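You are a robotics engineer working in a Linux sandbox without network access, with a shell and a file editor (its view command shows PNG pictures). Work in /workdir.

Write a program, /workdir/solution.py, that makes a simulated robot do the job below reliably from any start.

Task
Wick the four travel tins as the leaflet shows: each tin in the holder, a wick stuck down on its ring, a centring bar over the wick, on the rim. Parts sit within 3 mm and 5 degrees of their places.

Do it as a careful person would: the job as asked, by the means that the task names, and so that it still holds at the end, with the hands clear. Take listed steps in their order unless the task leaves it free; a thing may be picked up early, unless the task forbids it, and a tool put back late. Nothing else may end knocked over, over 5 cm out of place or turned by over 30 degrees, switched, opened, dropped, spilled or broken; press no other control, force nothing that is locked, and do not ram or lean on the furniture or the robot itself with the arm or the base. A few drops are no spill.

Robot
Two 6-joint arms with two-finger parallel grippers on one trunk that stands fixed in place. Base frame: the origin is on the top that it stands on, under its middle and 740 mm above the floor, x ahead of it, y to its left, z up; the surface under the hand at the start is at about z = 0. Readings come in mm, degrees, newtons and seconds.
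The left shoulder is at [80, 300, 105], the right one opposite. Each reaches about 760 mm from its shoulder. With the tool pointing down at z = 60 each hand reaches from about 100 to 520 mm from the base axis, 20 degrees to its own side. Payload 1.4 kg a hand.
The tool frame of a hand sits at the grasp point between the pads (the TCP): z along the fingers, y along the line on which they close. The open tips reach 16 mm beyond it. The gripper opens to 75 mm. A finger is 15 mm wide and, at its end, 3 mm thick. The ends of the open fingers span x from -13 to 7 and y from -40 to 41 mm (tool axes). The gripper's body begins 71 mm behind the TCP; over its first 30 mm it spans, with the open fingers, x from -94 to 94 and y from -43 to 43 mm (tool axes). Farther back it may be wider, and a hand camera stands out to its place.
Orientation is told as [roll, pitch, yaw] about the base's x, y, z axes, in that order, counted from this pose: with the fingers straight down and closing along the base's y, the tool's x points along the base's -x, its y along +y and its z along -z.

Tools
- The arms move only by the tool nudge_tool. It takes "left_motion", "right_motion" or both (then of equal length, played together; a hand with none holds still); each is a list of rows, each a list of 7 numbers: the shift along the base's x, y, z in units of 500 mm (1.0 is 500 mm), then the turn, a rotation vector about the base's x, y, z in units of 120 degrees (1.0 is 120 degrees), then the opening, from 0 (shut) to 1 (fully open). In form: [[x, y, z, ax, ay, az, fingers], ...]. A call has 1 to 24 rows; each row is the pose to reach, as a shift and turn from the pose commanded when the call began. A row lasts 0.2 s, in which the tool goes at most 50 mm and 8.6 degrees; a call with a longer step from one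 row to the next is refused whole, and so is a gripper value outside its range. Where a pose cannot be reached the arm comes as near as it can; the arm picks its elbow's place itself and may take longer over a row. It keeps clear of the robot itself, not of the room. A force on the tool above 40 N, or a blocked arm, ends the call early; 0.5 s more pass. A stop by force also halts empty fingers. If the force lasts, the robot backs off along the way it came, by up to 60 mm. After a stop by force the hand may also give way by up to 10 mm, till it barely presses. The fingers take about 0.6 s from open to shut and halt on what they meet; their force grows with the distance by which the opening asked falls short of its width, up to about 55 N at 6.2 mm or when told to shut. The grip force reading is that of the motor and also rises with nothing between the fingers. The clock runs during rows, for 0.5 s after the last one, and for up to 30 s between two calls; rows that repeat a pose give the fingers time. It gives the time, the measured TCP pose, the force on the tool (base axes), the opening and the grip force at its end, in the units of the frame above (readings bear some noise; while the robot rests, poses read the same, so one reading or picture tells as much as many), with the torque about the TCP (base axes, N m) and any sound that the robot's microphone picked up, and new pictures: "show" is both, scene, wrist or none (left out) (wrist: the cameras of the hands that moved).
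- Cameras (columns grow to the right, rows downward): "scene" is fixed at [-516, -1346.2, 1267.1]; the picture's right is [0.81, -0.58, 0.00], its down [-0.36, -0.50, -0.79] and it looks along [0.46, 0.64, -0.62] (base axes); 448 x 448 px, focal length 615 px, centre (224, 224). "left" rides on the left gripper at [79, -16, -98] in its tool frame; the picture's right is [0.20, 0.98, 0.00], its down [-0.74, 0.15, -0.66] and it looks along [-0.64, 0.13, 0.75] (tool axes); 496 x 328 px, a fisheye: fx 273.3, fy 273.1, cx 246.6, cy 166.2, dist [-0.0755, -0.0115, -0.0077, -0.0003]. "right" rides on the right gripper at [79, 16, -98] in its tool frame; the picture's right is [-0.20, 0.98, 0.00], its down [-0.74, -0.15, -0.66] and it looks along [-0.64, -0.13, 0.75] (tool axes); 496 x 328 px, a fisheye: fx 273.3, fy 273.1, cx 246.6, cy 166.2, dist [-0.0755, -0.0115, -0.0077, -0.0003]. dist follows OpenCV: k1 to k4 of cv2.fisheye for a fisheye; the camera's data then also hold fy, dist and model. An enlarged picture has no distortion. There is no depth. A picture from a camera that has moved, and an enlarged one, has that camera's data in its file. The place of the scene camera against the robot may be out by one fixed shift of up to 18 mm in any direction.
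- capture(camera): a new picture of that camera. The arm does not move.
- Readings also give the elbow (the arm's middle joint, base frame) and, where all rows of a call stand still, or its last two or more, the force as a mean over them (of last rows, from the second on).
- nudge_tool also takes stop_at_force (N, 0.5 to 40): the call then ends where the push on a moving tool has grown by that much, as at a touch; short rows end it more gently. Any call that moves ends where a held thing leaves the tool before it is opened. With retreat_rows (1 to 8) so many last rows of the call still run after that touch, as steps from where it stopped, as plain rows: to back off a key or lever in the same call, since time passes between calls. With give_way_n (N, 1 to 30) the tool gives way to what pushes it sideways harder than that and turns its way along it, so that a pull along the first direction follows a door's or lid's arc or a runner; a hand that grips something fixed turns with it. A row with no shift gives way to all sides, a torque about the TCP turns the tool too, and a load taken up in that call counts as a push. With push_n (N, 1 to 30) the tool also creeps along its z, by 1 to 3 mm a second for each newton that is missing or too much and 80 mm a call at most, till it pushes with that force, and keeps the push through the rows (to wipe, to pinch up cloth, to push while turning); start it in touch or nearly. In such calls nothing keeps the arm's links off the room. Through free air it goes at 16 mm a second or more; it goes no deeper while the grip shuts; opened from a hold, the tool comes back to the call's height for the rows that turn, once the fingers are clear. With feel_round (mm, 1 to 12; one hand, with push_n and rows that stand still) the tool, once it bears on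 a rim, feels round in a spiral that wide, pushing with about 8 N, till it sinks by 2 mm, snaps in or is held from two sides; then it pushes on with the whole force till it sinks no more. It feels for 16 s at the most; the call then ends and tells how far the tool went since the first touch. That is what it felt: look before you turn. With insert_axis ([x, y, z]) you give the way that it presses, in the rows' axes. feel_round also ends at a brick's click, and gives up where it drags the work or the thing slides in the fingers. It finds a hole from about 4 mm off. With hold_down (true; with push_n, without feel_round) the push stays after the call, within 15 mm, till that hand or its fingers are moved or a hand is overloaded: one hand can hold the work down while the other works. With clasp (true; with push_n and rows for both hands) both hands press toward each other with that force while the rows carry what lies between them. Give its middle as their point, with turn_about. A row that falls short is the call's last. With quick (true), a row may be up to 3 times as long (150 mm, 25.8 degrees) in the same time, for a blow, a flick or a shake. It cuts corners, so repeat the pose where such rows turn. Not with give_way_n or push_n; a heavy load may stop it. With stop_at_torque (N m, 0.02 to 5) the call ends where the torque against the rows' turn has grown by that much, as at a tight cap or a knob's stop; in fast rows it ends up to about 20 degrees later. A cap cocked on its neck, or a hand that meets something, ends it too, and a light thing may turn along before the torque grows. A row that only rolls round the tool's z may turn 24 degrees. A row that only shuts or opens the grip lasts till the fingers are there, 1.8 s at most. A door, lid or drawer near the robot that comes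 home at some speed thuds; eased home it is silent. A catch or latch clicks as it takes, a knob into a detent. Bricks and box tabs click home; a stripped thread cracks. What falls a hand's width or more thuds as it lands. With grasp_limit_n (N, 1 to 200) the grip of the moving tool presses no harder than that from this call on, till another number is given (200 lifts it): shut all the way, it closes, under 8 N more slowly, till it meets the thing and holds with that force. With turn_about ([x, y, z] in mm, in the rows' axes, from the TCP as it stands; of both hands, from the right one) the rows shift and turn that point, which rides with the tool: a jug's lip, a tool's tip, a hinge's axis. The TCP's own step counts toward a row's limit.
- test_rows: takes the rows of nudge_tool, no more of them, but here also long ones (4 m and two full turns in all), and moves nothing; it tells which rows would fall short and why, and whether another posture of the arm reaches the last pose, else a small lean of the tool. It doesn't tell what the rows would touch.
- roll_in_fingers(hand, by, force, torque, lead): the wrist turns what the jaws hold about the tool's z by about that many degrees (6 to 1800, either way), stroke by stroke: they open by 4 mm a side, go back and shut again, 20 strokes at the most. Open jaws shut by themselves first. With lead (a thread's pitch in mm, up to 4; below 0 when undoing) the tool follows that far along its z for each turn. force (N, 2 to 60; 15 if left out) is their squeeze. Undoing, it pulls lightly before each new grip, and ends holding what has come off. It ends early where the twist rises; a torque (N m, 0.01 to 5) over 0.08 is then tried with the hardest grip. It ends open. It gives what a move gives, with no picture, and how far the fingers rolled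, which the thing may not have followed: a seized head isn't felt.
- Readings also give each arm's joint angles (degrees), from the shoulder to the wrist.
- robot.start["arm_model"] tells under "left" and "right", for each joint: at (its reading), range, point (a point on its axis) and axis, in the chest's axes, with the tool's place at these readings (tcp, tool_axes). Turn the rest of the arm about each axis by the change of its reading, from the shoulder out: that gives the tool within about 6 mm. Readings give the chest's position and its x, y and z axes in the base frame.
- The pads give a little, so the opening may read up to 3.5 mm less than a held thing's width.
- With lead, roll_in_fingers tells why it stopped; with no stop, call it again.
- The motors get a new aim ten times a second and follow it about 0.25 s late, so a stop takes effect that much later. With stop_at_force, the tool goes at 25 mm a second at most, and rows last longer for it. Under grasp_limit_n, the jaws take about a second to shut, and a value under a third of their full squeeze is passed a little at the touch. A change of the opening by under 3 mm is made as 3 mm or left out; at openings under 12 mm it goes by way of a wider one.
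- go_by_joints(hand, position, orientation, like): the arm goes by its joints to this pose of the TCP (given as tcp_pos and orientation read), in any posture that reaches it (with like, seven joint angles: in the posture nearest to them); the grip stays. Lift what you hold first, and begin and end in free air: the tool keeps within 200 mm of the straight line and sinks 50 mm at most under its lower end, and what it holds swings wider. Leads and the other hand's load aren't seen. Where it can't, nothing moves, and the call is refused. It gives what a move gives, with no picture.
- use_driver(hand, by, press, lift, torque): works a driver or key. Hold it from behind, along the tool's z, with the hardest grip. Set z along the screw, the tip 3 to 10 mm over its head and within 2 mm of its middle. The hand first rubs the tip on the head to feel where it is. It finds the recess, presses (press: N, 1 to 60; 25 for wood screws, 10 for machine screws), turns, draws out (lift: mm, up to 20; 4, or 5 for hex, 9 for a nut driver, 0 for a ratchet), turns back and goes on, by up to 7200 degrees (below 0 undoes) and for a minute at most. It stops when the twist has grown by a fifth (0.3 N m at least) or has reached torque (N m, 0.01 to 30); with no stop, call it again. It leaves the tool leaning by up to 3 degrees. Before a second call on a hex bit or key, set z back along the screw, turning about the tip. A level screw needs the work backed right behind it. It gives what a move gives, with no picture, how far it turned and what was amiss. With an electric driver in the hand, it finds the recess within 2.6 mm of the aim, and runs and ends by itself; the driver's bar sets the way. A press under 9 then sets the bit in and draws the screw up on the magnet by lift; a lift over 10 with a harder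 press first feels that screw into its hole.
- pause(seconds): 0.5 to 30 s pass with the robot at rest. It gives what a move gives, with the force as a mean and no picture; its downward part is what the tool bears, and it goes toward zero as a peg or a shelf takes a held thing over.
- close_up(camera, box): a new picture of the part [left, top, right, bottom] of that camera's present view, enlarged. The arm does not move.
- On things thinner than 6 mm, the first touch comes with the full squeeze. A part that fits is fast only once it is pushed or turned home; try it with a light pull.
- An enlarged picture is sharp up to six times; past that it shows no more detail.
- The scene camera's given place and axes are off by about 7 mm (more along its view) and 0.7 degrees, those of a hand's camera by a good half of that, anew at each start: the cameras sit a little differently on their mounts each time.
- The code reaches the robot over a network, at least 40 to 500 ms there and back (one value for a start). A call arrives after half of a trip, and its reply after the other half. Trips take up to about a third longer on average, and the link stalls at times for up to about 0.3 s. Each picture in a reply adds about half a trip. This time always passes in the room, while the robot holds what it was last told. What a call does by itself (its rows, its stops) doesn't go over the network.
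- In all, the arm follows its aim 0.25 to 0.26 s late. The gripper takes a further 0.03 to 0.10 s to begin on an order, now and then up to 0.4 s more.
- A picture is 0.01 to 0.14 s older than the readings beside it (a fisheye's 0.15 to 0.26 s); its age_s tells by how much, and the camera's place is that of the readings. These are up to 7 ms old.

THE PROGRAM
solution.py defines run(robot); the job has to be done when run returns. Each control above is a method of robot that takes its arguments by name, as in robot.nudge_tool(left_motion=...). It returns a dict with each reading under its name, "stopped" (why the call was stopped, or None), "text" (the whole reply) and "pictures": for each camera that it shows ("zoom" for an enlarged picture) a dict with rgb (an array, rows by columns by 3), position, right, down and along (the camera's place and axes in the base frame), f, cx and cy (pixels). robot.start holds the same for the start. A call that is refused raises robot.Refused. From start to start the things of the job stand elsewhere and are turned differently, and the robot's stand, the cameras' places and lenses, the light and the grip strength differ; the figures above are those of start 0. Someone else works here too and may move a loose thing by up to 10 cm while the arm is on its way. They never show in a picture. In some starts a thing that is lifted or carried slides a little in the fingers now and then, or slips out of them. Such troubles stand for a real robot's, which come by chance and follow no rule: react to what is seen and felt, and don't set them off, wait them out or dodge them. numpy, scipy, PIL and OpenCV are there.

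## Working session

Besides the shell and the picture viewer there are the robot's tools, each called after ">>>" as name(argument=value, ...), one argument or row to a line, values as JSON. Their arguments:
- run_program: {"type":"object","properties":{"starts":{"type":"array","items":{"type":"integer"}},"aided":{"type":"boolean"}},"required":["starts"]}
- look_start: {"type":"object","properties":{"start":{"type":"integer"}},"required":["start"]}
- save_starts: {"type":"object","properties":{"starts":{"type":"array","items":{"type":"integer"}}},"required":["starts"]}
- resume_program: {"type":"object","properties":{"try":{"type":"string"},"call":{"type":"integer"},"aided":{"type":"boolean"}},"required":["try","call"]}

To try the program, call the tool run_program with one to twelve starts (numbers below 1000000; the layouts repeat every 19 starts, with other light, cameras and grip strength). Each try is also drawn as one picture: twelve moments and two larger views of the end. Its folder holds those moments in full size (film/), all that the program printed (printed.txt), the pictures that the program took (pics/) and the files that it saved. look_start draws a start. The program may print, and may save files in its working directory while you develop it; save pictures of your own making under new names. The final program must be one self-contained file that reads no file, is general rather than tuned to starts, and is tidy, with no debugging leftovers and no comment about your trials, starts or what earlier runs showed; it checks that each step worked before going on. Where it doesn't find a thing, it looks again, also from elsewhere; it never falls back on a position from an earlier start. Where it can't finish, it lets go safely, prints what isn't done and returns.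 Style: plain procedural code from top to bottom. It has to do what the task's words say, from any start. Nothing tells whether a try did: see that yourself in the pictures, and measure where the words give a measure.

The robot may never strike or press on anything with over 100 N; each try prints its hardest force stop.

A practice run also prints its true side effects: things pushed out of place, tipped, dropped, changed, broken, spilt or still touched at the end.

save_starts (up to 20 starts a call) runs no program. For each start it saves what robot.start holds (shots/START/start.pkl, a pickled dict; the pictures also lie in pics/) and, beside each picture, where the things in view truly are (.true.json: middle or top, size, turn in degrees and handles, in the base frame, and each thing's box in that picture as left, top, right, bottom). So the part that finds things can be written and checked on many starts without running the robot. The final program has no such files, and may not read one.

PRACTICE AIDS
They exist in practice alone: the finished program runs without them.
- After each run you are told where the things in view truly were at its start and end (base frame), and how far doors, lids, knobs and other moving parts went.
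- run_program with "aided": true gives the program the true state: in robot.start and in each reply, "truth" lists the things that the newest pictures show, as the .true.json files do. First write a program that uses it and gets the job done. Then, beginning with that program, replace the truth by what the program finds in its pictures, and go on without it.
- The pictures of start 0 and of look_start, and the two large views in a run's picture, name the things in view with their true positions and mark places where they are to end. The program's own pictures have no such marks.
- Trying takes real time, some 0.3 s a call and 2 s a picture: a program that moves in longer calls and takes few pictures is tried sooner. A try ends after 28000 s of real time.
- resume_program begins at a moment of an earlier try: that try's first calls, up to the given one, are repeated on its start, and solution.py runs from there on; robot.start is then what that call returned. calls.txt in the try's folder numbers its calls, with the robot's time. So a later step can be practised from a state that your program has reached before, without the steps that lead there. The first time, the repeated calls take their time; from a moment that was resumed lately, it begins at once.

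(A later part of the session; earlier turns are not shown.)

```bash
cd /workdir/dev; cat p4_measure.py p4_tumbled.py
```

```text
# ---------------------------------------------------------------- measuring things closely

def tin_edges(eye):
    """The edges of a tin that an eye at this place of the tin's frame sees."""
    rim = circle([0, 0, TIN_HEIGHT], TIN_RADIUS, 96, RIM_EDGE)
    far = unit(rim[0][:, :2]) @ unit(eye[:2]) < -0.7
    edges = [only(rim, ~far), (*only(rim, far)[:2], ANY_EDGE)]
    for ring in (circle([0, 0, TIN_FLOOR], RING_OUTSIDE, 32, DARK_EDGE), circle([0, 0, TIN_FLOOR], RING_INSIDE, 32, LIGHT_EDGE)):
        edges.append(only(ring, np.hypot(*seen_at(eye, ring[0], TIN_HEIGHT).T[:2]) < TIN_RADIUS - 2))
    return edges


def flank_edges(eye, radius, low, high, count, look_as):
    """The two sides of an upright rod."""
    side = radius * unit(np.cross([0, 0, 1], eye))
    return [line(side + [0, 0, low], side + [0, 0, high], count, look_as), line([0, 0, high] - side, [0, 0, low] - side, count, look_as)]


def tip_edge(eye):
    """The rounded end of a wick."""
    centre = np.array([0, 0, WICK_LENGTH - WICK_RADIUS])
    side = unit(np.cross([0, 0, 1], eye - centre))
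    up = np.cross(unit(eye - centre), side)
    angle = np.linspace(-0.8, 0.8, 7)[:, None]
    return centre + WICK_RADIUS * (up * np.cos(angle) + side * np.sin(angle)), side * np.cos(angle) - up * np.sin(angle), ANY_EDGE


def wick_edges(eye):
    tab = circle([0, 0, TAB_TOP], TAB_RADIUS, 64, ANY_EDGE)
    facing = unit(tab[0][:, :2]) @ unit(eye[:2])
    return [only(tab, (facing < 0.5) & (facing > -0.95)), tip_edge(eye), *flank_edges(eye, WICK_RADIUS, 10, WICK_LENGTH - 4, 24, ANY_EDGE)]


def seen_at(eye, points, height):
    """Where the lines of sight through these points pass a height."""
    return points + (eye - points) * (height - points[:, 2:]) / (eye[2] - points[:, 2:])


def bar_edges(eye):
    """The outline of a bar, and the top of its hub."""
    top = circle([0, 0, BAR_HEIGHT], HUB_RADIUS, 40, ANY_EDGE)
    far = top[0][:, :2] @ eye[:2] < HUB_RADIUS ** 2
    edges = [only(top, ~far & (np.arange(40) % 2 == 0)), circle([0, 0, BAR_HEIGHT], HOLE_RADIUS, 10, DARK_EDGE)]
    for edge in [(*only(top, far)[:2], ORANGE_EDGE), *flank_edges(eye, HUB_RADIUS, ARM_TOP, BAR_HEIGHT, 6, ORANGE_EDGE)]:
        edges.append(only(edge, abs(seen_at(eye, edge[0], ARM_TOP - 1)[:, 1]) > ARM_HALF_WIDTH + 2))
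    for points, tangents, look_as in rectangle(ARM_LENGTH, ARM_HALF_WIDTH, ARM_TOP, 1.6, ORANGE_EDGE):
        facing = (eye - points[0]) @ np.cross(tangents[0], [0, 0, 1])
        if facing > 0 and abs(tangents[0, 1]) > 0.5:
            points[:, 2] = 0
        elif facing > 10:
            look_as = WOOD_EDGE
        hub = np.min([np.hypot(*seen_at(eye, points, height).T[:2]) for height in np.linspace(ARM_TOP, BAR_HEIGHT, 6)], 0)
        edges.append(only((points, tangents, look_as), hub > HUB_RADIUS + 2))
    return edges


def box(half_x, half_y, low, high):
    return np.array([(a * half_x, b * half_y, z) for a in (-1, 0, 1) for b in (-1, 1) for z in (low, high)])


# For each kind of thing: its edges and convex bodies; the blocks that it fills (half length, half width, rounding, height);
# the opening to take it with and the widths read on it; the height of the fingertips on it and the tool's best tilt;
# the turn that leaves it the same; its height in a pocket; and the gaps over that place to arrive at, to aim from and to be in by.
KINDS = {
    "tin": {"edges": tin_edges, "spot": spot_tins, "bodies": [cylinder(TIN_RADIUS, 0, TIN_HEIGHT)],
            "blocks": [(0, 0, TIN_RADIUS, TIN_HEIGHT)], "opening": 75, "width": (50, 61), "tips": 15, "tilt": 5,
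            "period": 15, "seat": POCKET_FLOOR, "gaps": (52, 17, 9)},
    "wick": {"edges": wick_edges, "spot": spot_wicks,
             "bodies": [cylinder(TAB_RADIUS, 0, TAB_TOP, 8), *(cylinder(WICK_RADIUS, z, z + 22.5, 3) for z in (0, 22.5, 45, 67.5))],
             "blocks": [(0, 0, 3, WICK_LENGTH)], "opening": 24, "width": (0.6, 4), "tips": 53, "tilt": 11,
             "period": 15, "seat": POCKET_FLOOR + TIN_FLOOR, "gaps": (55, 8, 0)},
    "bar": {"edges": bar_edges, "spot": spot_bars,
            "bodies": [box(ARM_LENGTH, ARM_HALF_WIDTH, 0, ARM_TOP), cylinder(HUB_RADIUS, 0, BAR_HEIGHT, 8)],
            "blocks": [(ARM_LENGTH, ARM_HALF_WIDTH, 0, ARM_TOP), (0, 0, HUB_RADIUS, BAR_HEIGHT)], "opening": 36, "width": (14.5, 20),
            "tips": 4.5, "tilt": 5, "period": 180, "seat": POCKET_FLOOR + TIN_HEIGHT - LIP_DEPTH, "gaps": (72, 13, 5)},
}


def bodies_of(thing):
    return [apply(thing["pose"], body) for body in KINDS[thing["kind"]]["bodies"]]


def in_pocket(index):
    """The things that have been put in a pocket, by their kind."""
    return {thing["kind"]: thing for thing in WORLD["things"] if thing["pocket"] == index}


def bar_over(kind, pose):
    """The bar, if any, that lies on the rim over a tin or wick at this pose, as a list."""
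    return [thing for thing in WORLD["things"] if thing["kind"] == "bar" != kind and thing["pocket"] is not None
            and np.linalg.norm((thing["pose"] - pose)[:2, 3]) < 20]


def measure(view, kind, guess, sizes, bodies=(), pivot=None):
    """A thing's pose in a view and the share of its edges found, from a guess and the doubt in it (mm and degrees, about a pivot)."""
    pivot = frame(guess[:3, 3]) if pivot is None else pivot
    to_pivot, from_pivot = inverse(view["camera"]) @ pivot, inverse(pivot) @ guess

    def placing(change):
        return to_pivot @ frame(change[:3], turn(change[3:])) @ from_pivot

    def edges_at(change):
        return KINDS[kind]["edges"](inverse(placing(change))[:3, 3])

    hidden = hand_mask(view) | outline_mask(view, sum(map(bodies_of, bar_over(kind, guess)), list(bodies)))
    scale = view["f"] / np.linalg.norm(placing(np.zeros(6))[:3, 3])
    starts = np.random.default_rng(0).normal(size=(int(60 * sizes[0] ** 2), 6)) * sizes
    rough = rough_fits(view, edges_at(np.zeros(6)), np.array([placing(start) for start in starts]), 1.2 * scale)
    reaches = [max(3, round(scale * reach)) for reach in (2.5, 1.6, 1, 0.7, 0.5, 0.5)]
    fits = [fit_shape(view, edges_at(start), placing, np.diag(np.square(sizes)), reaches, hidden, start)
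            for start in [np.zeros(6), *starts[np.argsort(-rough)[:4]]]]
    change, _, agree, share = max(fits, key=lambda fit: fit[2])
    return view["camera"] @ placing(change), share if agree >= 25 else 0


def is_threaded(view, pose):
    """Whether a pale wick shows in front of the hub of a bar at this pose."""
    red, light, _ = colours_at(against_table(view), project(view, apply(pose, cylinder(1.2, BAR_HEIGHT + 4, BAR_HEIGHT + 8)))).T
    return np.mean(red - light < 0.55) > 0.2


# ---------------------------------------------------------------- finding things however they lie

# For each kind: its rods (radius, from z, to z), hollows of the same form, bricks (lower and upper corner) and points of its core;
# the holds on it (pose of the pads, their depth beyond the TCP, turns of the tool, least and greatest tilt) and the openings for them;
# and the lean from which it still rights itself.
SHAPES = {
    "tin": {"rods": [(TIN_RADIUS, 0, TIN_HEIGHT)], "hollows": [(TIN_RADIUS - 1.5, TIN_FLOOR, 60), (RING_INSIDE + 0.7, TIN_FLOOR, 60)],
            "bricks": [], "core": np.zeros((0, 3)),
            "holds": [(frame([0, 0, z]), depth, range(0, 360, 15), 0, 180) for z, depth in ((20, 5), (25, 9))],
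            "openings": (75,), "topples": 35},
    "wick": {"rods": [(TAB_RADIUS, 0.5, 1.5), (WICK_RADIUS, TAB_TOP, WICK_LENGTH)], "hollows": [],
             "bricks": [], "core": np.linspace([0, 0, 8], [0, 0, 86], 9),
             "holds": [(frame([0, 0, z]), 11, range(0, 360, 15), 0, 140) for z in (35, 52, 70)],
             "openings": (24, 13), "topples": 10},
    "bar": {"rods": [(HUB_RADIUS, LIP_DEPTH, BAR_HEIGHT)], "hollows": [(HOLE_RADIUS, BAR_HEIGHT, 60), (6.3, LIP_DEPTH, LIP_DEPTH)],
            "bricks": [((-ARM_LENGTH, -ARM_HALF_WIDTH, LIP_DEPTH), (ARM_LENGTH, ARM_HALF_WIDTH, ARM_TOP)),
                       *(((x, -ARM_HALF_WIDTH, 0), (x + 3, ARM_HALF_WIDTH, ARM_TOP)) for x in (-ARM_LENGTH, ARM_LENGTH - 3))],
            "core": np.linspace([-32, 0, 7.5], [32, 0, 7.5], 9),
            "holds": [(frame([0, 0, 18]), 11, (90, 270), 0, 70), (frame([0, 0, 19.5]), 11, (90, 270), 80, 110),
                      (frame([0, 0, 14], turn([90, 0, 0])), 12, (0, 180), 0, 180),
                      *((frame([x, 0, z]), 10, (0, 180), 0, 180) for x, z in ((0, 11), (-27, 7), (27, 7))),
                      *((frame([x, 0, 7.5], turn([roll, 0, 0])), 10, (0, 180), 0, 180) for x in (-25, 25) for roll in (45, 90, 135))],
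            "openings": (36, 26), "topples": 20},
}
SIGHTS = unit(np.array([(np.sqrt(1 - z * z) * np.cos(2.4 * k), np.sqrt(1 - z * z) * np.sin(2.4 * k), z)
                        for k, z in enumerate(np.linspace(-0.998, 0.998, 400))]))


def is_solid(shape, points):
    """Which points lie well inside a shape."""
    radius, z = np.hypot(points[..., 0], points[..., 1]), points[..., 2]
    solid = np.zeros(z.shape, bool)
    for size, low, high in shape["rods"]:
        solid |= (radius < size - 0.4) & (z > low + 0.2) & (z < high - 0.2)
    for low, high in shape["bricks"]:
        solid |= ((points > np.add(low, 0.2)) & (points < np.add(high, -0.2))).all(-1)
    for size, low, high in shape["hollows"]:
        solid &= (radius > size + 0.2) | (z < low - 0.2) | (z > high)
    return solid


def outlines(kind):
    """For each direction of sight, a kind's visible edges as 64 pieces: their middles and their courses."""
    shape = SHAPES[kind]
    if "outlines" not in shape:
        ends = [(size, z) for size, *heights in shape["rods"] for z in heights] + [hollow[:2] for hollow in shape["hollows"]]
        edges = [circle([0, 0, z], size, int(np.pi * size), None) for size, z in ends]
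        for corners in (np.array(list(product(*zip(*brick)))) for brick in shape["bricks"]):
            edges += [line(a, b, int(np.linalg.norm(b - a) / 2), None) for a, b in combinations(corners, 2) if (a != b).sum() == 1]
        shape["outlines"] = []
        for eye in 250 * SIGHTS:
            flanks = [edge for rod in shape["rods"] for edge in flank_edges(eye, *rod, int((rod[2] - rod[1]) / 2), None)]
            points, tangents, _ = joined(edges + flanks)
            shown = np.flatnonzero(~is_solid(shape, points + unit(eye - points) * np.arange(0, 72, 0.8)[:, None, None]).any(0))
            chosen = shown[np.linspace(0, len(shown) - 1, 64).astype(int)]
            shape["outlines"].append((points[chosen], tangents[chosen] * len(shown) / 32))
        shape["outlines"] = np.array(shape["outlines"], np.float32)
    return shape["outlines"]


def outline_places(view, kind, poses, stride=1):
    """Where the pieces of a thing's edges lie in a picture at each of these poses, and their courses as complex numbers."""
    poses = (inverse(view["camera"]) @ poses).astype(np.float32)
    eyes = -np.einsum("nij,ni->nj", poses[:, :3, :3], poses[:, :3, 3])
    edges = outlines(kind)[(eyes @ SIGHTS.T).argmax(1), :, ::stride] @ poses[:, None, :3, :3].transpose(0, 1, 3, 2)
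    points = edges[:, 0] + poses[:, None, :3, 3]
    places = pixels(view, points)
    return places, (pixels(view, points + edges[:, 1]) - places) @ [1, 1j]


def disc(radius):
    return cv2.getStructuringElement(cv2.MORPH_ELLIPSE, (2 * round(radius) + 1,) * 2)


def accounted_for(view, kind, scale, things):
    """Mask of the picture's parts where something known could be taken for a stray thing of this kind."""
    alike = [body for thing in things if kind in ("tin", thing["kind"]) for body in bodies_of(thing)]
    mask = outline_mask(view, alike, round(3 * scale)).astype(np.uint8)
    lines = [(WORLD["holder"], holder_edges() + rectangle(45, 195, HOLDER_TOP, 2, None) + rectangle(45, 195, 0, 2, None))]
    if kind != "bar":
        rims = [circle([0, 0, TIN_HEIGHT], TIN_RADIUS, 90, None), circle([0, 0, TIN_FLOOR], RING_INSIDE, 20, None)]
        lines += [(thing["pose"], rims) for thing in things if thing["kind"] == "tin"]
        lines += [(WORLD["plate"], rectangle(100, half, PLATE_TOP - 2, 2, None)) for half in (18, 22, 26, 30)]
    for place in np.clip(project(view, np.vstack([apply(pose, joined(edges)[0]) for pose, edges in lines])), -999, 999):
        cv2.circle(mask, (int(place[0]), int(place[1])), round(2.5 * scale), 1, -1)
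    heights = 0, {"tin": TIN_HEIGHT, "wick": 0, "bar": BAR_HEIGHT}[kind]
    table = np.array([on_level(view, np.dstack(np.indices(mask.shape)[::-1]) + 0.5, z) for z in heights])
    return (mask > 0) | (from_map("clutter", table).max(0) < 8) | (from_map("seen", table[0]) < 0.5) | hand_mask(view)


def evidence_in(view, kind, place, things):
    """What a picture tells of a stray thing near a place: its scale, the edges that may be the thing's (as doubled angles),
    where it could show any, and how far each pixel lies from the thing's colour."""
    scale = view["f"] / np.linalg.norm(place - view["camera"][:3, 3])
    logs = against_table(view)
    field = -np.square(cv2.Sobel(logs, -1, 1, 0) + 1j * cv2.Sobel(logs, -1, 0, 1)).mean(-1)
    field *= np.tanh(abs(field) / 0.12) / (abs(field) + 1e-9)
    red, light, blue = np.moveaxis(logs, -1, 0)
    wood = outline_mask(view, [apply(WORLD["holder"], box(45, 195, 0, HOLDER_TOP))])
    orange = (red - blue > np.where(wood, 1.15, 0.9)) & (red - light > np.where(wood, 0.62, 0.45))
    pale = cv2.morphologyEx(blue, cv2.MORPH_TOPHAT, disc(4 * scale)) > 0.12
    likely = cv2.dilate({"tin": ~orange, "wick": pale, "bar": orange}[kind].astype(np.uint8), disc(1 + scale))
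    coloured = {"tin": ~orange, "wick": (red - light > 0.12) & (blue - light > -0.22) & (light > -0.3), "bar": orange}[kind]
    usable = ~accounted_for(view, kind, scale, things)
    hidden = hand_mask(view) | outline_mask(view, [body for thing in things if thing["kind"] == "tin" for body in bodies_of(thing)], 0)
    return {"view": view, "scale": scale, "edges": field * usable * np.maximum(likely, 0.3 * (kind == "wick")), "usable": usable,
            "off colour": distance_transform_edt(~(coloured | hidden)) / scale}


def softened(evidence, blur):
    """The same evidence, for poses that may be off by about so many mm."""
    edges, width = evidence["edges"], blur * evidence["scale"]
    edges = cv2.GaussianBlur(np.dstack([edges.real, edges.imag]).astype(np.float32), (0, 0), width) @ [1, 1j] * np.hypot(1, width)
    return evidence | {"edges": edges / np.maximum(1, abs(edges)), "off colour": np.minimum(evidence["off colour"] / blur / 2, 1)}


def looked_up(image, places):
    """The values of a picture at these places, zero outside it."""
    columns, rows = np.moveaxis(np.clip(places + 1, 0, np.array(image.shape[::-1]) + 1).astype(np.int32), -1, 0)
    return np.pad(image, 1)[rows, columns]


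def agreement(evidence, kind, poses, stride):
    """For each pose, the length in mm over which the thing's edges run along those of a picture,
    less some for the rest of them and for wrong colours."""
    core = SHAPES[kind]["core"] @ poses[:, :3, :3].transpose(0, 2, 1) + poses[:, None, :3, 3]
    scores = []
    for each in evidence:
        places, courses = outline_places(each["view"], kind, poses, stride)
        lengths = abs(courses) + 1e-6
        along = (looked_up(each["edges"], places) * courses.conj() ** 2).real / lengths
        scores.append((along - 0.25 * lengths * looked_up(each["usable"], places)).sum(1) * stride / each["scale"]
                      - 10 * looked_up(each["off colour"], project(each["view"], core)).sum(1))
    lowest = (poses[:, 2, :3] @ np.vstack(KINDS[kind]["bodies"]).T).min(1) + poses[:, 2, 3]
    return np.mean(scores, 0) - 10 * np.maximum(0, -6 - lowest)


def middle_of(kind):
    body = np.vstack(KINDS[kind]["bodies"])
    return (body.min(0) + body.max(0)) / 2


def climb(evidence, kind, poses, blurs):
    """Shake many poses, ever more finely, towards the pictures' edges. Gives the best one and its agreement."""
    rng = np.random.default_rng(0)
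    middle = middle_of(kind)
    count = 400
    for blur in blurs:
        soft = [softened(each, blur) for each in evidence]
        stride = 2 if blur > 2 else 1
        scores = np.concatenate([agreement(soft, kind, part, stride) for part in np.array_split(poses, len(poses) // 5000 + 1)])
        best = np.argsort(-scores)[:count]
        poses, scores = poses[best], scores[best]
        for _ in range(4):
            tries = 2400 // len(poses)
            changes = np.tile(np.eye(4), (tries * len(poses), 1, 1))
            steps = rng.normal(size=(len(changes), 6)) * blur * rng.choice([0.3, 0.7, 2], (len(changes), 6), p=[0.5, 0.4, 0.1])
            flips = np.eye(3)[0] * rng.choice([0, 90, 180, 270], (len(changes), 1), p=[0.85, 0.05, 0.05, 0.05])
            changes[:, :3, :3] = turn(steps[:, 3:] * [3 if kind == "bar" else 1.5, 1.5, 1.5]) @ turn(flips)
            changes[:, :3, 3] = steps[:, :3] + middle - changes[:, :3, :3] @ middle
            shaken = np.repeat(poses, tries, 0) @ changes
            gains = agreement(soft, kind, shaken, stride).reshape(len(poses), tries)
            better = gains.max(1) > scores
            poses[better] = shaken.reshape(len(poses), tries, 4, 4)[np.arange(len(poses)), gains.argmax(1)][better]
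            scores = np.maximum(scores, gains.max(1))
        count = max(count // 2, 20)
    return poses[scores.argmax()], scores.max()


def find_lying(views, kind, place, reach):
    """The pose of a thing within a reach of a place, however it lies, and how well the pictures agree."""
    rng = np.random.default_rng(0)
    count = 60000
    evidence = [evidence_in(view, kind, place, others()) for view in views]
    spots = np.r_[place[:2], 0] + rng.uniform(-reach, reach, (count, 3)) * [1, 1, 0]
    floor = ground(spots)
    lure = 1
    for each in evidence:
        density = cv2.GaussianBlur(np.where(each["usable"], abs(each["edges"]) * each["scale"], 0.05), (0, 0), 12 * each["scale"])
        lure *= 0.06 + np.minimum(looked_up(density - 0.05, project(each["view"], spots + (floor[:, None] + 15) * [0, 0, 1])), 0.1)
    chosen = rng.choice(count, count, p=lure / lure.sum())
    resting = np.array([turn([angle, 0, 0]) for angle in (0, 90, 180)])[rng.integers(3, size=count)]
    turns = turn(rng.normal(size=(count, 3)) * rng.choice([2, 15, 60], (count, 1))) @ turn(rng.uniform(0, 360, (count, 1)) * [0, 0, 1]) @ resting
    poses = np.tile(np.eye(4), (count, 1, 1))
    poses[:, :3, :3] = turns
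    poses[:, :3, 3] = spots[chosen] - turns @ middle_of(kind)
    poses[:, 2, 3] = floor[chosen] - (turns[:, 2] @ np.vstack(KINDS[kind]["bodies"]).T).min(1) + rng.uniform(-1, 1, count) * rng.choice([0, 16], count)
    return climb(evidence, kind, poses, (4, 3, 2.2, 1.6, 1.2, 0.9))


def openness(views, pose):
    """How much a tin's top looks like its open end: with the black ring deep inside, or else matt grey and no mirror."""
    rings, tints = [], []
    for view in views:
        eye = apply(inverse(pose), view["camera"][:3, 3])
        if eye[2] - TIN_HEIGHT > 0.15 * np.linalg.norm(eye):
            logs, kernel = against_table(view), disc(1.5 * view["f"] / np.linalg.norm(eye))
            dark = cv2.dilate(cv2.morphologyEx(logs[..., 1], cv2.MORPH_BLACKHAT, kernel), kernel)
            rings.extend(looked_up(dark, project(view, apply(pose, tin_edges(eye)[-1][0]))))
            tints.extend(looked_up(logs[..., 0] - logs[..., 1], project(view, apply(pose, cylinder(16, TIN_HEIGHT, TIN_HEIGHT)))))
    if len(rings) > 8:
        return 2 if np.median(rings) > 0.7 else -2
    return max(-1, 1 - abs(np.median(tints) - 0.3) / 0.06) if tints else 0


def level_shift(view, thing):
    """By how much a picture shows a thing to lie beside its noted place, if it shows it well."""
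    shifts = np.array(list(product(np.arange(-9, 9.1, 0.75), np.arange(-9, 9.1, 0.75), [0])))
    evidence = softened(evidence_in(view, thing["kind"], thing["pose"][:3, 3], others(thing)), 1.2)
    poses = np.array([shifted(thing["pose"], shift) for shift in shifts])
    scores = agreement([evidence], thing["kind"], poses, 1) - np.square(shifts).sum(1) / 4
    note("shift", shifts[scores.argmax()], scores.max())
    return shifts[scores.argmax()] * (scores.max() > 20)
```

>>> run_program(
  starts=[212,213,214,215,216,217,218,219,220,221,222,223],
)

```text
start 212: the program ran to its end; ended at 613 s after 480 calls; force stops 0; side effects: none; picture: runs/057_start212/film.png
truly, at the start (base frame, mm): travel tin middle [349.0, 197.0, 19.0], turned -94.0 degrees; tabbed wick middle [471.0, -111.0, 51.0], turned 73.0 degrees; centring bar middle [454.0, -626.0, 11.0], turned -78.0 degrees; travel tin middle [126.0, -88.0, 19.0], turned -22.0 degrees; tabbed wick middle [457.0, -157.0, 51.0], turned 73.0 degrees; centring bar middle [465.0, -442.0, 11.0], turned 84.0 degrees; travel tin middle [327.0, 79.0, 19.0], turned -89.0 degrees; tabbed wick middle [443.0, -203.0, 51.0], turned 73.0 degrees; centring bar middle [225.0, -546.0, 11.0], turned -54.0 degrees; travel tin middle [243.0, 105.0, 19.0], turned 100.0 degrees; tabbed wick middle [428.0, -249.0, 51.0], turned 73.0 degrees; centring bar middle [310.0, -598.0, 11.0], turned 4.0 degrees; wick plate middle [445.0, -179.0, 3.0], turned -107.0 degrees; wick spool middle [630.0, 325.0, 40.0], turned 90.0 degrees; leaflet middle [619.0, -175.0, 133.0], turned -90.0 degrees; lid carton middle [630.0, -655.0, 40.0], turned -97.0 degrees
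truly, at the end (base frame, mm): travel tin middle [321.0, -40.0, 25.0], turned -139.0 degrees; tabbed wick middle [321.0, -221.0, 55.0], turned 11.0 degrees; centring bar middle [321.0, -309.0, 48.0], turned 0.0 degrees; travel tin middle [320.0, -131.0, 25.0], turned 8.0 degrees; tabbed wick middle [320.0, -40.0, 55.0], turned 72.0 degrees; centring bar middle [320.0, -131.0, 48.0], turned -180.0 degrees; travel tin middle [321.0, -220.0, 25.0], turned -119.0 degrees; tabbed wick middle [321.0, -309.0, 55.0], turned 44.0 degrees; centring bar middle [321.0, -221.0, 48.0], turned 0.0 degrees; travel tin middle [321.0, -310.0, 25.0], turned 1.0 degrees; tabbed wick middle [320.0, -130.0, 55.0], turned 58.0 degrees; wick plate middle [445.0, -179.0, 3.0], turned -107.0 degrees
All four tins are wicked.

start 213: the program ran to its end; ended at 694 s after 524 calls; force stops 0; side effects: none; picture: runs/057_start213/film.png
truly, at the start (base frame, mm): travel tin middle [325.0, 254.0, 19.0], turned 13.0 degrees; tabbed wick middle [446.0, -116.0, 51.0], turned 93.0 degrees; centring bar middle [349.0, -421.0, 11.0], turned 179.0 degrees; travel tin middle [471.0, 48.0, 19.0], turned -101.0 degrees; tabbed wick middle [449.0, -164.0, 51.0], turned 93.0 degrees; centring bar middle [538.0, -472.0, 11.0], turned 14.0 degrees; travel tin middle [337.0, 78.0, 19.0], turned -131.0 degrees; tabbed wick middle [451.0, -212.0, 51.0], turned 93.0 degrees; centring bar middle [475.0, -449.0, 11.0], turned 93.0 degrees; travel tin middle [213.0, -37.0, 19.0], turned -79.0 degrees; tabbed wick middle [454.0, -260.0, 51.0], turned 93.0 degrees; centring bar middle [352.0, -519.0, 11.0], turned 15.0 degrees; wick plate middle [445.0, -188.0, 3.0], turned -87.0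 degrees; leaflet middle [619.0, -175.0, 133.0], turned -90.0 degrees; wick spool middle [630.0, 325.0, 40.0], turned 90.0 degrees; lid carton middle [630.0, -655.0, 40.0], turned -97.0 degrees
truly, at the end (base frame, mm): travel tin middle [320.0, -40.0, 25.0], turned -27.0 degrees; tabbed wick middle [320.0, -130.0, 55.0], turned 59.0 degrees; centring bar middle [320.0, -220.0, 48.0], turned 180.0 degrees; travel tin middle [319.0, -130.0, 25.0], turned -141.0 degrees; tabbed wick middle [320.0, -220.0, 55.0], turned 53.0 degrees; centring bar middle [320.0, -310.0, 48.0], turned 0.0 degrees; travel tin middle [320.0, -220.0, 25.0], turned -144.0 degrees; tabbed wick middle [321.0, -41.0, 55.0], turned 74.0 degrees; centring bar middle [321.0, -40.0, 48.0], turned 180.0 degrees; travel tin middle [321.0, -310.0, 25.0], turned -137.0 degrees; tabbed wick middle [321.0, -310.0, 55.0], turned 94.0 degrees; centring bar middle [320.0, -130.0, 48.0], turned 0.0 degrees
Trying again: the tin slipped out of the fingers.
All four tins are wicked.

start 214: the program ran to its end; ended at 608 s after 482 calls; force stops 0; side effects: none; picture: runs/057_start214/film.png
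truly, at the start (base frame, mm): travel tin middle [507.0, 197.0, 19.0], turned -133.0 degrees; tabbed wick middle [454.0, -31.0, 51.0], turned 99.0 degrees; centring bar middle [356.0, -536.0, 11.0], turned -172.0 degrees; travel tin middle [427.0, 106.0, 19.0], turned -81.0 degrees; tabbed wick middle [462.0, -79.0, 51.0], turned 99.0 degrees; centring bar middle [421.0, -677.0, 11.0], turned -102.0 degrees; travel tin middle [314.0, 166.0, 19.0], turned -156.0 degrees; tabbed wick middle [470.0, -126.0, 51.0], turned 99.0 degrees; centring bar middle [281.0, -639.0, 11.0], turned 112.0 degrees; travel tin middle [212.0, -8.0, 19.0], turned -19.0 degrees; tabbed wick middle [478.0, -173.0, 51.0], turned 99.0 degrees; centring bar middle [440.0, -403.0, 11.0], turned 126.0 degrees; wick plate middle [461.0, -103.0, 3.0], turned -81.0 degrees; wick spool middle [630.0, 325.0, 40.0], turned 90.0 degrees; leaflet middle [619.0, -175.0, 133.0], turned -90.0 degrees; lid carton middle [630.0, -655.0, 40.0], turned -97.0 degrees
truly, at the end (base frame, mm): travel tin middle [321.0, -130.0, 25.0], turned -180.0 degrees; tabbed wick middle [320.0, -41.0, 55.0], turned 87.0 degrees; centring bar middle [320.0, -131.0, 48.0], turned 180.0 degrees; travel tin middle [320.0, -41.0, 25.0], turned -113.0 degrees; tabbed wick middle [320.0, -311.0, 55.0], turned 54.0 degrees; travel tin middle [320.0, -310.0, 25.0], turned 173.0 degrees; tabbed wick middle [320.0, -220.0, 55.0], turned 49.0 degrees; centring bar middle [319.0, -311.0, 48.0], turned 180.0 degrees; travel tin middle [320.0, -220.0, 25.0], turned -66.0 degrees; tabbed wick middle [321.0, -130.0, 55.0], turned 139.0 degrees; centring bar middle [319.0, -220.0, 48.0], turned 180.0 degrees; mould tube middle [340.0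, 810.0, 45.0], turned 90.0 degrees; mould tube middle [408.0, 845.0, 45.0], turned 90.0 degrees
All four tins are wicked.

start 215: the program ran to its end; ended at 566 s after 425 calls; force stops 0; side effects: none; picture: runs/057_start215/film.png
truly, at the start (base frame, mm): travel tin middle [336.0, 178.0, 19.0], turned -39.0 degrees; tabbed wick middle [470.0, -112.0, 51.0], turned 83.0 degrees; centring bar middle [352.0, -635.0, 11.0], turned 111.0 degrees; travel tin middle [557.0, 160.0, 19.0], turned 62.0 degrees; tabbed wick middle [464.0, -160.0, 51.0], turned 83.0 degrees; centring bar middle [251.0, -643.0, 11.0], turned -173.0 degrees; travel tin middle [452.0, 1.0, 19.0], turned -73.0 degrees; tabbed wick middle [459.0, -208.0, 51.0], turned 83.0 degrees; centring bar middle [337.0, -465.0, 11.0], turned 140.0 degrees; travel tin middle [204.0, -19.0, 19.0], turned 85.0 degrees; tabbed wick middle [453.0, -255.0, 51.0], turned 83.0 degrees; centring bar middle [508.0, -525.0, 11.0], turned 12.0 degrees; wick plate middle [457.0, -183.0, 3.0], turned -97.0 degrees; leaflet middle [619.0, -175.0, 133.0], turned -90.0 degrees; wick spool middle [630.0, 325.0, 40.0], turned 90.0 degrees; lid carton middle [630.0, -655.0, 40.0], turned -97.0 degrees
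truly, at the end (base frame, mm): travel tin middle [320.0, -39.0, 25.0], turned -56.0 degrees; tabbed wick middle [320.0, -130.0, 55.0], turned 53.0 degrees; centring bar middle [320.0, -219.0, 48.0], turned -180.0 degrees; travel tin middle [320.0, -130.0, 25.0], turned 16.0 degrees; tabbed wick middle [320.0, -310.0, 55.0], turned 33.0 degrees; centring bar middle [320.0, -130.0, 48.0], turned -179.0 degrees; travel tin middle [320.0, -310.0, 25.0], turned -150.0 degrees; tabbed wick middle [321.0, -218.0, 55.0], turned 50.0 degrees; centring bar middle [320.0, -40.0, 48.0], turned -180.0 degrees; travel tin middle [320.0, -219.0, 25.0], turned 41.0 degrees; tabbed wick middle [320.0, -40.0, 55.0], turned 77.0 degrees; centring bar middle [320.0, -310.0, 48.0], turned 0.0 degrees
All four tins are wicked.

start 216: the program ran to its end; ended at 726 s after 464 calls; force stops 0; side effects: none; picture: runs/057_start216/film.png
truly, at the start (base frame, mm): travel tin middle [197.0, -82.0, 19.0], turned 67.0 degrees; tabbed wick middle [469.0, -95.0, 51.0], turned 89.0 degrees; centring bar middle [487.0, -450.0, 11.0], turned 77.0 degrees; travel tin middle [407.0, 151.0, 19.0], turned 50.0 degrees; tabbed wick middle [468.0, -143.0, 51.0], turned 89.0 degrees; centring bar middle [351.0, -430.0, 11.0], turned 173.0 degrees; travel tin middle [415.0, 50.0, 19.0], turned 6.0 degrees; tabbed wick middle [467.0, -191.0, 51.0], turned 89.0 degrees; centring bar middle [405.0, -531.0, 11.0], turned -165.0 degrees; travel tin middle [410.0, 261.0, 19.0], turned 39.0 degrees; tabbed wick middle [466.0, -239.0, 51.0], turned 89.0 degrees; centring bar middle [171.0, -208.0, 11.0], turned -42.0 degrees; wick plate middle [463.0, -167.0, 3.0], turned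 -91.0 degrees; leaflet middle [619.0, -175.0, 133.0], turned -90.0 degrees; wick spool middle [630.0, 325.0, 40.0], turned 90.0 degrees; lid carton middle [630.0, -655.0, 40.0], turned -97.0 degrees
truly, at the end (base frame, mm): travel tin middle [320.0, -310.0, 25.0], turned 9.0 degrees; tabbed wick middle [320.0, -40.0, 55.0], turned 73.0 degrees; centring bar middle [320.0, -41.0, 48.0], turned -180.0 degrees; travel tin middle [320.0, -129.0, 25.0], turned 20.0 degrees; tabbed wick middle [320.0, -129.0, 55.0], turned 50.0 degrees; centring bar middle [320.0, -310.0, 48.0], turned -178.0 degrees; travel tin middle [320.0, -220.0, 25.0], turned 6.0 degrees; tabbed wick middle [320.0, -310.0, 55.0], turned 30.0 degrees; centring bar middle [320.0, -220.0, 48.0], turned -180.0 degrees; travel tin middle [320.0, -40.0, 25.0], turned -5.0 degrees; tabbed wick middle [321.0, -220.0, 55.0], turned 101.0 degrees; centring bar middle [319.0, -130.0, 48.0], turned 0.0 degrees
All four tins are wicked.

start 217: the program ran to its end; ended at 585 s after 460 calls; force stops 0; side effects: none; picture: runs/057_start217/film.png
truly, at the start (base frame, mm): travel tin middle [137.0, -59.0, 19.0], turned 167.0 degrees; tabbed wick middle [463.0, -143.0, 51.0], turned 91.0 degrees; centring bar middle [445.0, -412.0, 11.0], turned -18.0 degrees; travel tin middle [378.0, 87.0, 19.0], turned 75.0 degrees; tabbed wick middle [463.0, -191.0, 51.0], turned 91.0 degrees; centring bar middle [399.0, -277.0, 11.0], turned 92.0 degrees; travel tin middle [507.0, 210.0, 19.0], turned 62.0 degrees; tabbed wick middle [464.0, -239.0, 51.0], turned 91.0 degrees; centring bar middle [283.0, -423.0, 11.0], turned -137.0 degrees; travel tin middle [233.0, 81.0, 19.0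], turned 86.0 degrees; tabbed wick middle [465.0, -287.0, 51.0], turned 91.0 degrees; centring bar middle [184.0, -526.0, 11.0], turned 78.0 degrees; wick plate middle [459.0, -215.0, 3.0], turned -89.0 degrees; wick spool middle [630.0, 325.0, 40.0], turned 90.0 degrees; leaflet middle [612.0, -156.0, 133.0], turned -90.0 degrees; lid carton middle [630.0, -655.0, 40.0], turned -97.0 degrees
truly, at the end (base frame, mm): travel tin middle [320.0, -310.0, 25.0], turned 89.0 degrees; tabbed wick middle [320.0, -310.0, 55.0], turned 26.0 degrees; centring bar middle [321.0, -220.0, 48.0], turned 0.0 degrees; travel tin middle [320.0, -39.0, 25.0], turned 62.0 degrees; centring bar middle [320.0, -39.0, 48.0], turned -180.0 degrees; travel tin middle [320.0, -130.0, 25.0], turned 13.0 degrees; tabbed wick middle [321.0, -220.0, 55.0], turned 43.0 degrees; centring bar middle [319.0, -310.0, 48.0], turned 180.0 degrees; travel tin middle [321.0, -221.0, 25.0], turned 23.0 degrees; tabbed wick middle [321.0, -39.0, 55.0], turned 134.0 degrees; centring bar middle [320.0, -131.0, 48.0], turned -180.0 degrees; wick plate middle [458.0, -214.0, 3.0], turned -89.0 degrees
All four tins are wicked.

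start 218: the program ran to its end; ended at 638 s after 467 calls; force stops 0; side effects: none; picture: runs/057_start218/film.png
truly, at the start (base frame, mm): tabbed wick middle [434.0, -92.0, 51.0], turned 98.0 degrees; centring bar middle [271.0, -563.0, 11.0], turned 55.0 degrees; travel tin middle [174.0, 213.0, 19.0], turned 7.0 degrees; tabbed wick middle [440.0, -140.0, 51.0], turned 98.0 degrees; centring bar middle [423.0, -490.0, 11.0], turned 58.0 degrees; travel tin middle [204.0, 68.0, 19.0], turned 69.0 degrees; tabbed wick middle [447.0, -188.0, 51.0], turned 98.0 degrees; centring bar middle [437.0, -362.0, 11.0], turned -127.0 degrees; travel tin middle [313.0, 210.0, 19.0], turned 48.0 degrees; tabbed wick middle [454.0, -235.0, 51.0], turned 98.0 degrees; centring bar middle [178.0, -268.0, 11.0], turned 152.0 degrees; wick plate middle [439.0, -164.0, 3.0], turned -82.0 degrees; leaflet middle [611.0, -181.0, 133.0], turned -89.0 degrees; wick spool middle [630.0, 325.0, 40.0], turned 90.0 degrees; lid carton middle [630.0, -655.0, 40.0], turned -97.0 degrees
truly, at the end (base frame, mm): travel tin middle [320.0, -311.0, 25.0], turned 85.0 degrees; tabbed wick middle [321.0, -130.0, 55.0], turned 68.0 degrees; centring bar middle [321.0, -131.0, 48.0], turned -180.0 degrees; travel tin middle [320.0, -40.0, 25.0], turned -53.0 degrees; tabbed wick middle [319.0, -221.0, 55.0], turned 55.0 degrees; centring bar middle [319.0, -220.0, 48.0], turned 0.0 degrees; travel tin middle [320.0, -220.0, 25.0], turned 9.0 degrees; tabbed wick middle [320.0, -39.0, 55.0], turned 80.0 degrees; centring bar middle [320.0, -40.0, 48.0], turned -180.0 degrees; travel tin middle [320.0, -130.0, 25.0], turned 3.0 degrees; tabbed wick middle [320.0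, -310.0, 55.0], turned 82.0 degrees; centring bar middle [320.0, -310.0, 48.0], turned -180.0 degrees; mould tube middle [340.0, 810.0, 45.0], turned 90.0 degrees; mould tube middle [340.0, 880.0, 45.0], turned 90.0 degrees; mould tube middle [408.0, 845.0, 45.0], turned 90.0 degrees
Trying again: the tin is not where it was.
All four tins are wicked.

start 219: the program ran to its end; ended at 872 s after 649 calls; force stops 0; side effects: none; picture: runs/057_start219/film.png
truly, at the start (base frame, mm): travel tin middle [143.0, 488.0, 19.0], turned -33.0 degrees; tabbed wick middle [371.0, 129.0, 51.0], turned 93.0 degrees; centring bar middle [111.0, 111.0, 11.0], turned -103.0 degrees; travel tin middle [3.0, 136.0, 19.0], turned -116.0 degrees; tabbed wick middle [374.0, 81.0, 51.0], turned 93.0 degrees; centring bar middle [344.0, -223.0, 11.0], turned -55.0 degrees; travel tin middle [345.0, 293.0, 19.0], turned -56.0 degrees; tabbed wick middle [376.0, 33.0, 51.0], turned 93.0 degrees; centring bar middle [295.0, 165.0, 11.0], turned 98.0 degrees; travel tin middle [288.0, 498.0, 19.0], turned 168.0 degrees; tabbed wick middle [379.0, -15.0, 51.0], turned 93.0 degrees; centring bar middle [356.0, -131.0, 11.0], turned -39.0 degrees; lid carton middle [530.0, -355.0, 40.0], turned -97.0 degrees; leaflet middle [519.0, 125.0, 133.0], turned -90.0 degrees; wick plate middle [370.0, 57.0, 3.0], turned -87.0 degrees; wick spool middle [530.0, 625.0, 40.0], turned 90.0 degrees
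truly, at the end (base frame, mm): travel tin middle [219.0, 260.0, 25.0], turned 36.0 degrees; tabbed wick middle [220.0, -10.0, 55.0], turned 94.0 degrees; centring bar middle [220.0, 80.0, 48.0], turned 179.0 degrees; travel tin middle [221.0, 80.0, 25.0], turned -101.0 degrees; tabbed wick middle [220.0, 260.0, 55.0], turned 106.0 degrees; centring bar middle [219.0, -11.0, 48.0], turned 0.0 degrees; travel tin middle [220.0, -11.0, 25.0], turned -116.0 degrees; tabbed wick middle [221.0, 81.0, 55.0], turned 108.0 degrees; centring bar middle [219.0, 260.0, 48.0], turned 0.0 degrees; travel tin middle [219.0, 170.0, 25.0], turned 78.0 degrees; tabbed wick middle [219.0, 171.0, 55.0], turned 121.0 degrees; centring bar middle [219.0, 170.0, 48.0], turned -1.0 degrees; wick spool middle [530.0, 625.0, 40.0], turned 90.0 degrees; lid carton middle [530.0, -355.0, 40.0], turned -97.0 degrees
truly, parts that move: kettle switch turns from 0 (shut) to 14 (open) degrees: 0 at the start, 0 to 0 on the way, 0 at the end
Trying again: the tin is not seen in the fingers as it was taken.
Trying again: the tin is not where it was.
Trying again: the tin slipped out of the fingers.
All four tins are wicked.

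start 220: the program ran to its end; ended at 567 s after 439 calls; force stops 0; side effects: none; picture: runs/057_start220/film.png
truly, at the start (base frame, mm): travel tin middle [136.0, 73.0, 19.0], turned -114.0 degrees; tabbed wick middle [470.0, -57.0, 51.0], turned 79.0 degrees; centring bar middle [339.0, -458.0, 11.0], turned 171.0 degrees; travel tin middle [557.0, 113.0, 19.0], turned -158.0 degrees; tabbed wick middle [461.0, -104.0, 51.0], turned 79.0 degrees; centring bar middle [222.0, -436.0, 11.0], turned -151.0 degrees; travel tin middle [360.0, 175.0, 19.0], turned -170.0 degrees; tabbed wick middle [451.0, -151.0, 51.0], turned 79.0 degrees; centring bar middle [434.0, -312.0, 11.0], turned 33.0 degrees; travel tin middle [240.0, 57.0, 19.0], turned 56.0 degrees; tabbed wick middle [442.0, -198.0, 51.0], turned 79.0 degrees; centring bar middle [364.0, -579.0, 11.0], turned 78.0 degrees; wick plate middle [451.0, -127.0, 3.0], turned -101.0 degrees; leaflet middle [619.0, -175.0, 133.0], turned -90.0 degrees; wick spool middle [630.0, 325.0, 40.0], turned 90.0 degrees; lid carton middle [630.0, -655.0, 40.0], turned -97.0 degrees
truly, at the end (base frame, mm): travel tin middle [320.0, -311.0, 25.0], turned 129.0 degrees; tabbed wick middle [319.0, -311.0, 55.0], turned 24.0 degrees; centring bar middle [319.0, -310.0, 48.0], turned 180.0 degrees; travel tin middle [320.0, -129.0, 25.0], turned -172.0 degrees; tabbed wick middle [320.0, -41.0, 55.0], turned 82.0 degrees; centring bar middle [320.0, -220.0, 48.0], turned 180.0 degrees; travel tin middle [319.0, -40.0, 25.0], turned 161.0 degrees; tabbed wick middle [321.0, -130.0, 55.0], turned 66.0 degrees; centring bar middle [320.0, -129.0, 48.0], turned 0.0 degrees; travel tin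 middle [320.0, -220.0, 25.0], turned -2.0 degrees; tabbed wick middle [320.0, -219.0, 55.0], turned 51.0 degrees; centring bar middle [319.0, -40.0, 48.0], turned 179.0 degrees
All four tins are wicked.

start 221: the program ran to its end; ended at 584 s after 440 calls; force stops 0; side effects: none; picture: runs/057_start221/film.png
truly, at the start (base frame, mm): travel tin middle [165.0, -90.0, 19.0], turned 109.0 degrees; tabbed wick middle [447.0, -181.0, 51.0], turned 81.0 degrees; centring bar middle [244.0, -482.0, 11.0], turned -27.0 degrees; travel tin middle [277.0, 123.0, 19.0], turned -67.0 degrees; tabbed wick middle [440.0, -229.0, 51.0], turned 81.0 degrees; centring bar middle [331.0, -552.0, 11.0], turned -102.0 degrees; travel tin middle [427.0, 67.0, 19.0], turned -178.0 degrees; tabbed wick middle [432.0, -276.0, 51.0], turned 81.0 degrees; centring bar middle [213.0, -211.0, 11.0], turned 164.0 degrees; travel tin middle [288.0, 242.0, 19.0], turned 150.0 degrees; tabbed wick middle [425.0, -323.0, 51.0], turned 81.0 degrees; centring bar middle [557.0, -468.0, 11.0], turned 148.0 degrees; wick spool middle [630.0, 325.0, 40.0], turned 90.0 degrees; wick plate middle [431.0, -251.0, 3.0], turned -99.0 degrees; lid carton middle [630.0, -655.0, 40.0], turned -97.0 degrees; leaflet middle [618.0, -194.0, 133.0], turned -90.0 degrees
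truly, at the end (base frame, mm): travel tin middle [321.0, -310.0, 25.0], turned 50.0 degrees; tabbed wick middle [321.0, -310.0, 55.0], turned 87.0 degrees; centring bar middle [321.0, -130.0, 48.0], turned 0.0 degrees; travel tin middle [320.0, -220.0, 25.0], turned -97.0 degrees; tabbed wick middle [321.0, -219.0, 55.0], turned 50.0 degrees; centring bar middle [320.0, -309.0, 48.0], turned 0.0 degrees; travel tin middle [321.0, -130.0, 25.0], turned 167.0 degrees; tabbed wick middle [320.0, -40.0, 55.0], turned 81.0 degrees; centring bar middle [321.0, -220.0, 48.0], turned 180.0 degrees; travel tin middle [320.0, -39.0, 25.0], turned 105.0 degrees; tabbed wick middle [322.0, -130.0, 55.0], turned 172.0 degrees; centring bar middle [320.0, -41.0, 48.0], turned -180.0 degrees; wick plate middle [431.0, -252.0, 3.0], turned -99.0 degrees
All four tins are wicked.

start 222: the program ran to its end; ended at 703 s after 442 calls; force stops 0; side effects: none; picture: runs/057_start222/film.png
truly, at the start (base frame, mm): tabbed wick middle [465.0, -254.0, 51.0], turned 87.0 degrees; centring bar middle [467.0, -485.0, 11.0], turned 86.0 degrees; travel tin middle [202.0, -76.0, 19.0], turned -31.0 degrees; tabbed wick middle [462.0, -302.0, 51.0], turned 87.0 degrees; centring bar middle [311.0, -577.0, 11.0], turned -144.0 degrees; travel tin middle [224.0, 132.0, 19.0], turned 78.0 degrees; tabbed wick middle [460.0, -350.0, 51.0], turned 87.0 degrees; centring bar middle [113.0, -445.0, 11.0], turned 52.0 degrees; travel tin middle [434.0, 95.0, 19.0], turned 131.0 degrees; tabbed wick middle [457.0, -398.0, 51.0], turned 87.0 degrees; centring bar middle [240.0, -691.0, 11.0], turned 55.0 degrees; wick plate middle [456.0, -326.0, 3.0], turned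 -93.0 degrees; leaflet middle [616.0, -291.0, 133.0], turned -89.0 degrees; wick spool middle [630.0, 225.0, 40.0], turned 90.0 degrees; mould tube middle [340.0, 710.0, 45.0], turned 90.0 degrees
truly, at the end (base frame, mm): travel tin middle [320.0, -230.0, 25.0], turned -48.0 degrees; tabbed wick middle [320.0, -411.0, 55.0], turned 55.0 degrees; centring bar middle [321.0, -411.0, 48.0], turned -180.0 degrees; travel tin middle [321.0, -320.0, 25.0], turned -106.0 degrees; tabbed wick middle [321.0, -320.0, 55.0], turned 131.0 degrees; centring bar middle [321.0, -140.0, 48.0], turned -180.0 degrees; travel tin middle [320.0, -411.0, 25.0], turned -27.0 degrees; tabbed wick middle [321.0, -139.0, 55.0], turned -177.0 degrees; centring bar middle [321.0, -231.0, 48.0], turned -179.0 degrees; travel tin middle [320.0, -139.0, 25.0], turned 101.0 degrees; tabbed wick middle [321.0, -230.0, 55.0], turned 164.0 degrees; centring bar middle [321.0, -320.0, 48.0], turned -180.0 degrees; mould tube middle [340.0, 710.0, 45.0], turned 90.0 degrees; mould tube middle [340.0, 780.0, 45.0], turned 90.0 degrees; mould tube middle [408.0, 745.0, 45.0], turned 90.0 degrees; wick plate middle [456.0, -326.0, 3.0], turned -93.0 degrees
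All four tins are wicked.

start 223: the program ran to its end; ended at 588 s after 445 calls; force stops 0; side effects: none; picture: runs/057_start223/film.png
truly, at the start (base frame, mm): travel tin middle [525.0, 177.0, 19.0], turned -66.0 degrees; tabbed wick middle [455.0, -91.0, 51.0], turned 78.0 degrees; centring bar middle [206.0, -150.0, 11.0], turned -14.0 degrees; travel tin middle [347.0, 184.0, 19.0], turned 27.0 degrees; tabbed wick middle [445.0, -138.0, 51.0], turned 78.0 degrees; centring bar middle [493.0, -484.0, 11.0], turned -83.0 degrees; travel tin middle [134.0, -54.0, 19.0], turned -39.0 degrees; tabbed wick middle [434.0, -185.0, 51.0], turned 78.0 degrees; centring bar middle [234.0, -417.0, 11.0], turned 95.0 degrees; travel tin middle [446.0, 17.0, 19.0], turned -1.0 degrees; tabbed wick middle [424.0, -231.0, 51.0], turned 78.0 degrees; centring bar middle [300.0, -577.0, 11.0], turned -177.0 degrees; wick plate middle [434.0, -160.0, 3.0], turned -102.0 degrees; leaflet middle [613.0, -192.0, 133.0], turned -90.0 degrees; wick spool middle [630.0, 325.0, 40.0], turned 90.0 degrees; lid carton middle [630.0, -655.0, 40.0], turned -97.0 degrees
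truly, at the end (base frame, mm): travel tin middle [321.0, -129.0, 25.0], turned -111.0 degrees; tabbed wick middle [320.0, -220.0, 55.0], turned 92.0 degrees; centring bar middle [320.0, -129.0, 48.0], turned 0.0 degrees; travel tin middle [320.0, -39.0, 25.0], turned -4.0 degrees; tabbed wick middle [321.0, -129.0, 55.0], turned 56.0 degrees; centring bar middle [319.0, -38.0, 48.0], turned 0.0 degrees; travel tin middle [320.0, -310.0, 25.0], turned -114.0 degrees; tabbed wick middle [321.0, -39.0, 55.0], turned 74.0 degrees; centring bar middle [319.0, -220.0, 48.0], turned 180.0 degrees; travel tin middle [320.0, -220.0, 25.0], turned -1.0 degrees; tabbed wick middle [320.0, -310.0, 55.0], turned 31.0 degrees; centring bar middle [320.0, -310.0, 48.0], turned -180.0 degrees; mould tube middle [340.0, 810.0, 45.0], turned 90.0 degrees; mould tube middle [340.0, 880.0, 45.0], turned 90.0 degrees; mould tube middle [408.0, 845.0, 45.0], turned 90.0 degrees
All four tins are wicked.
```

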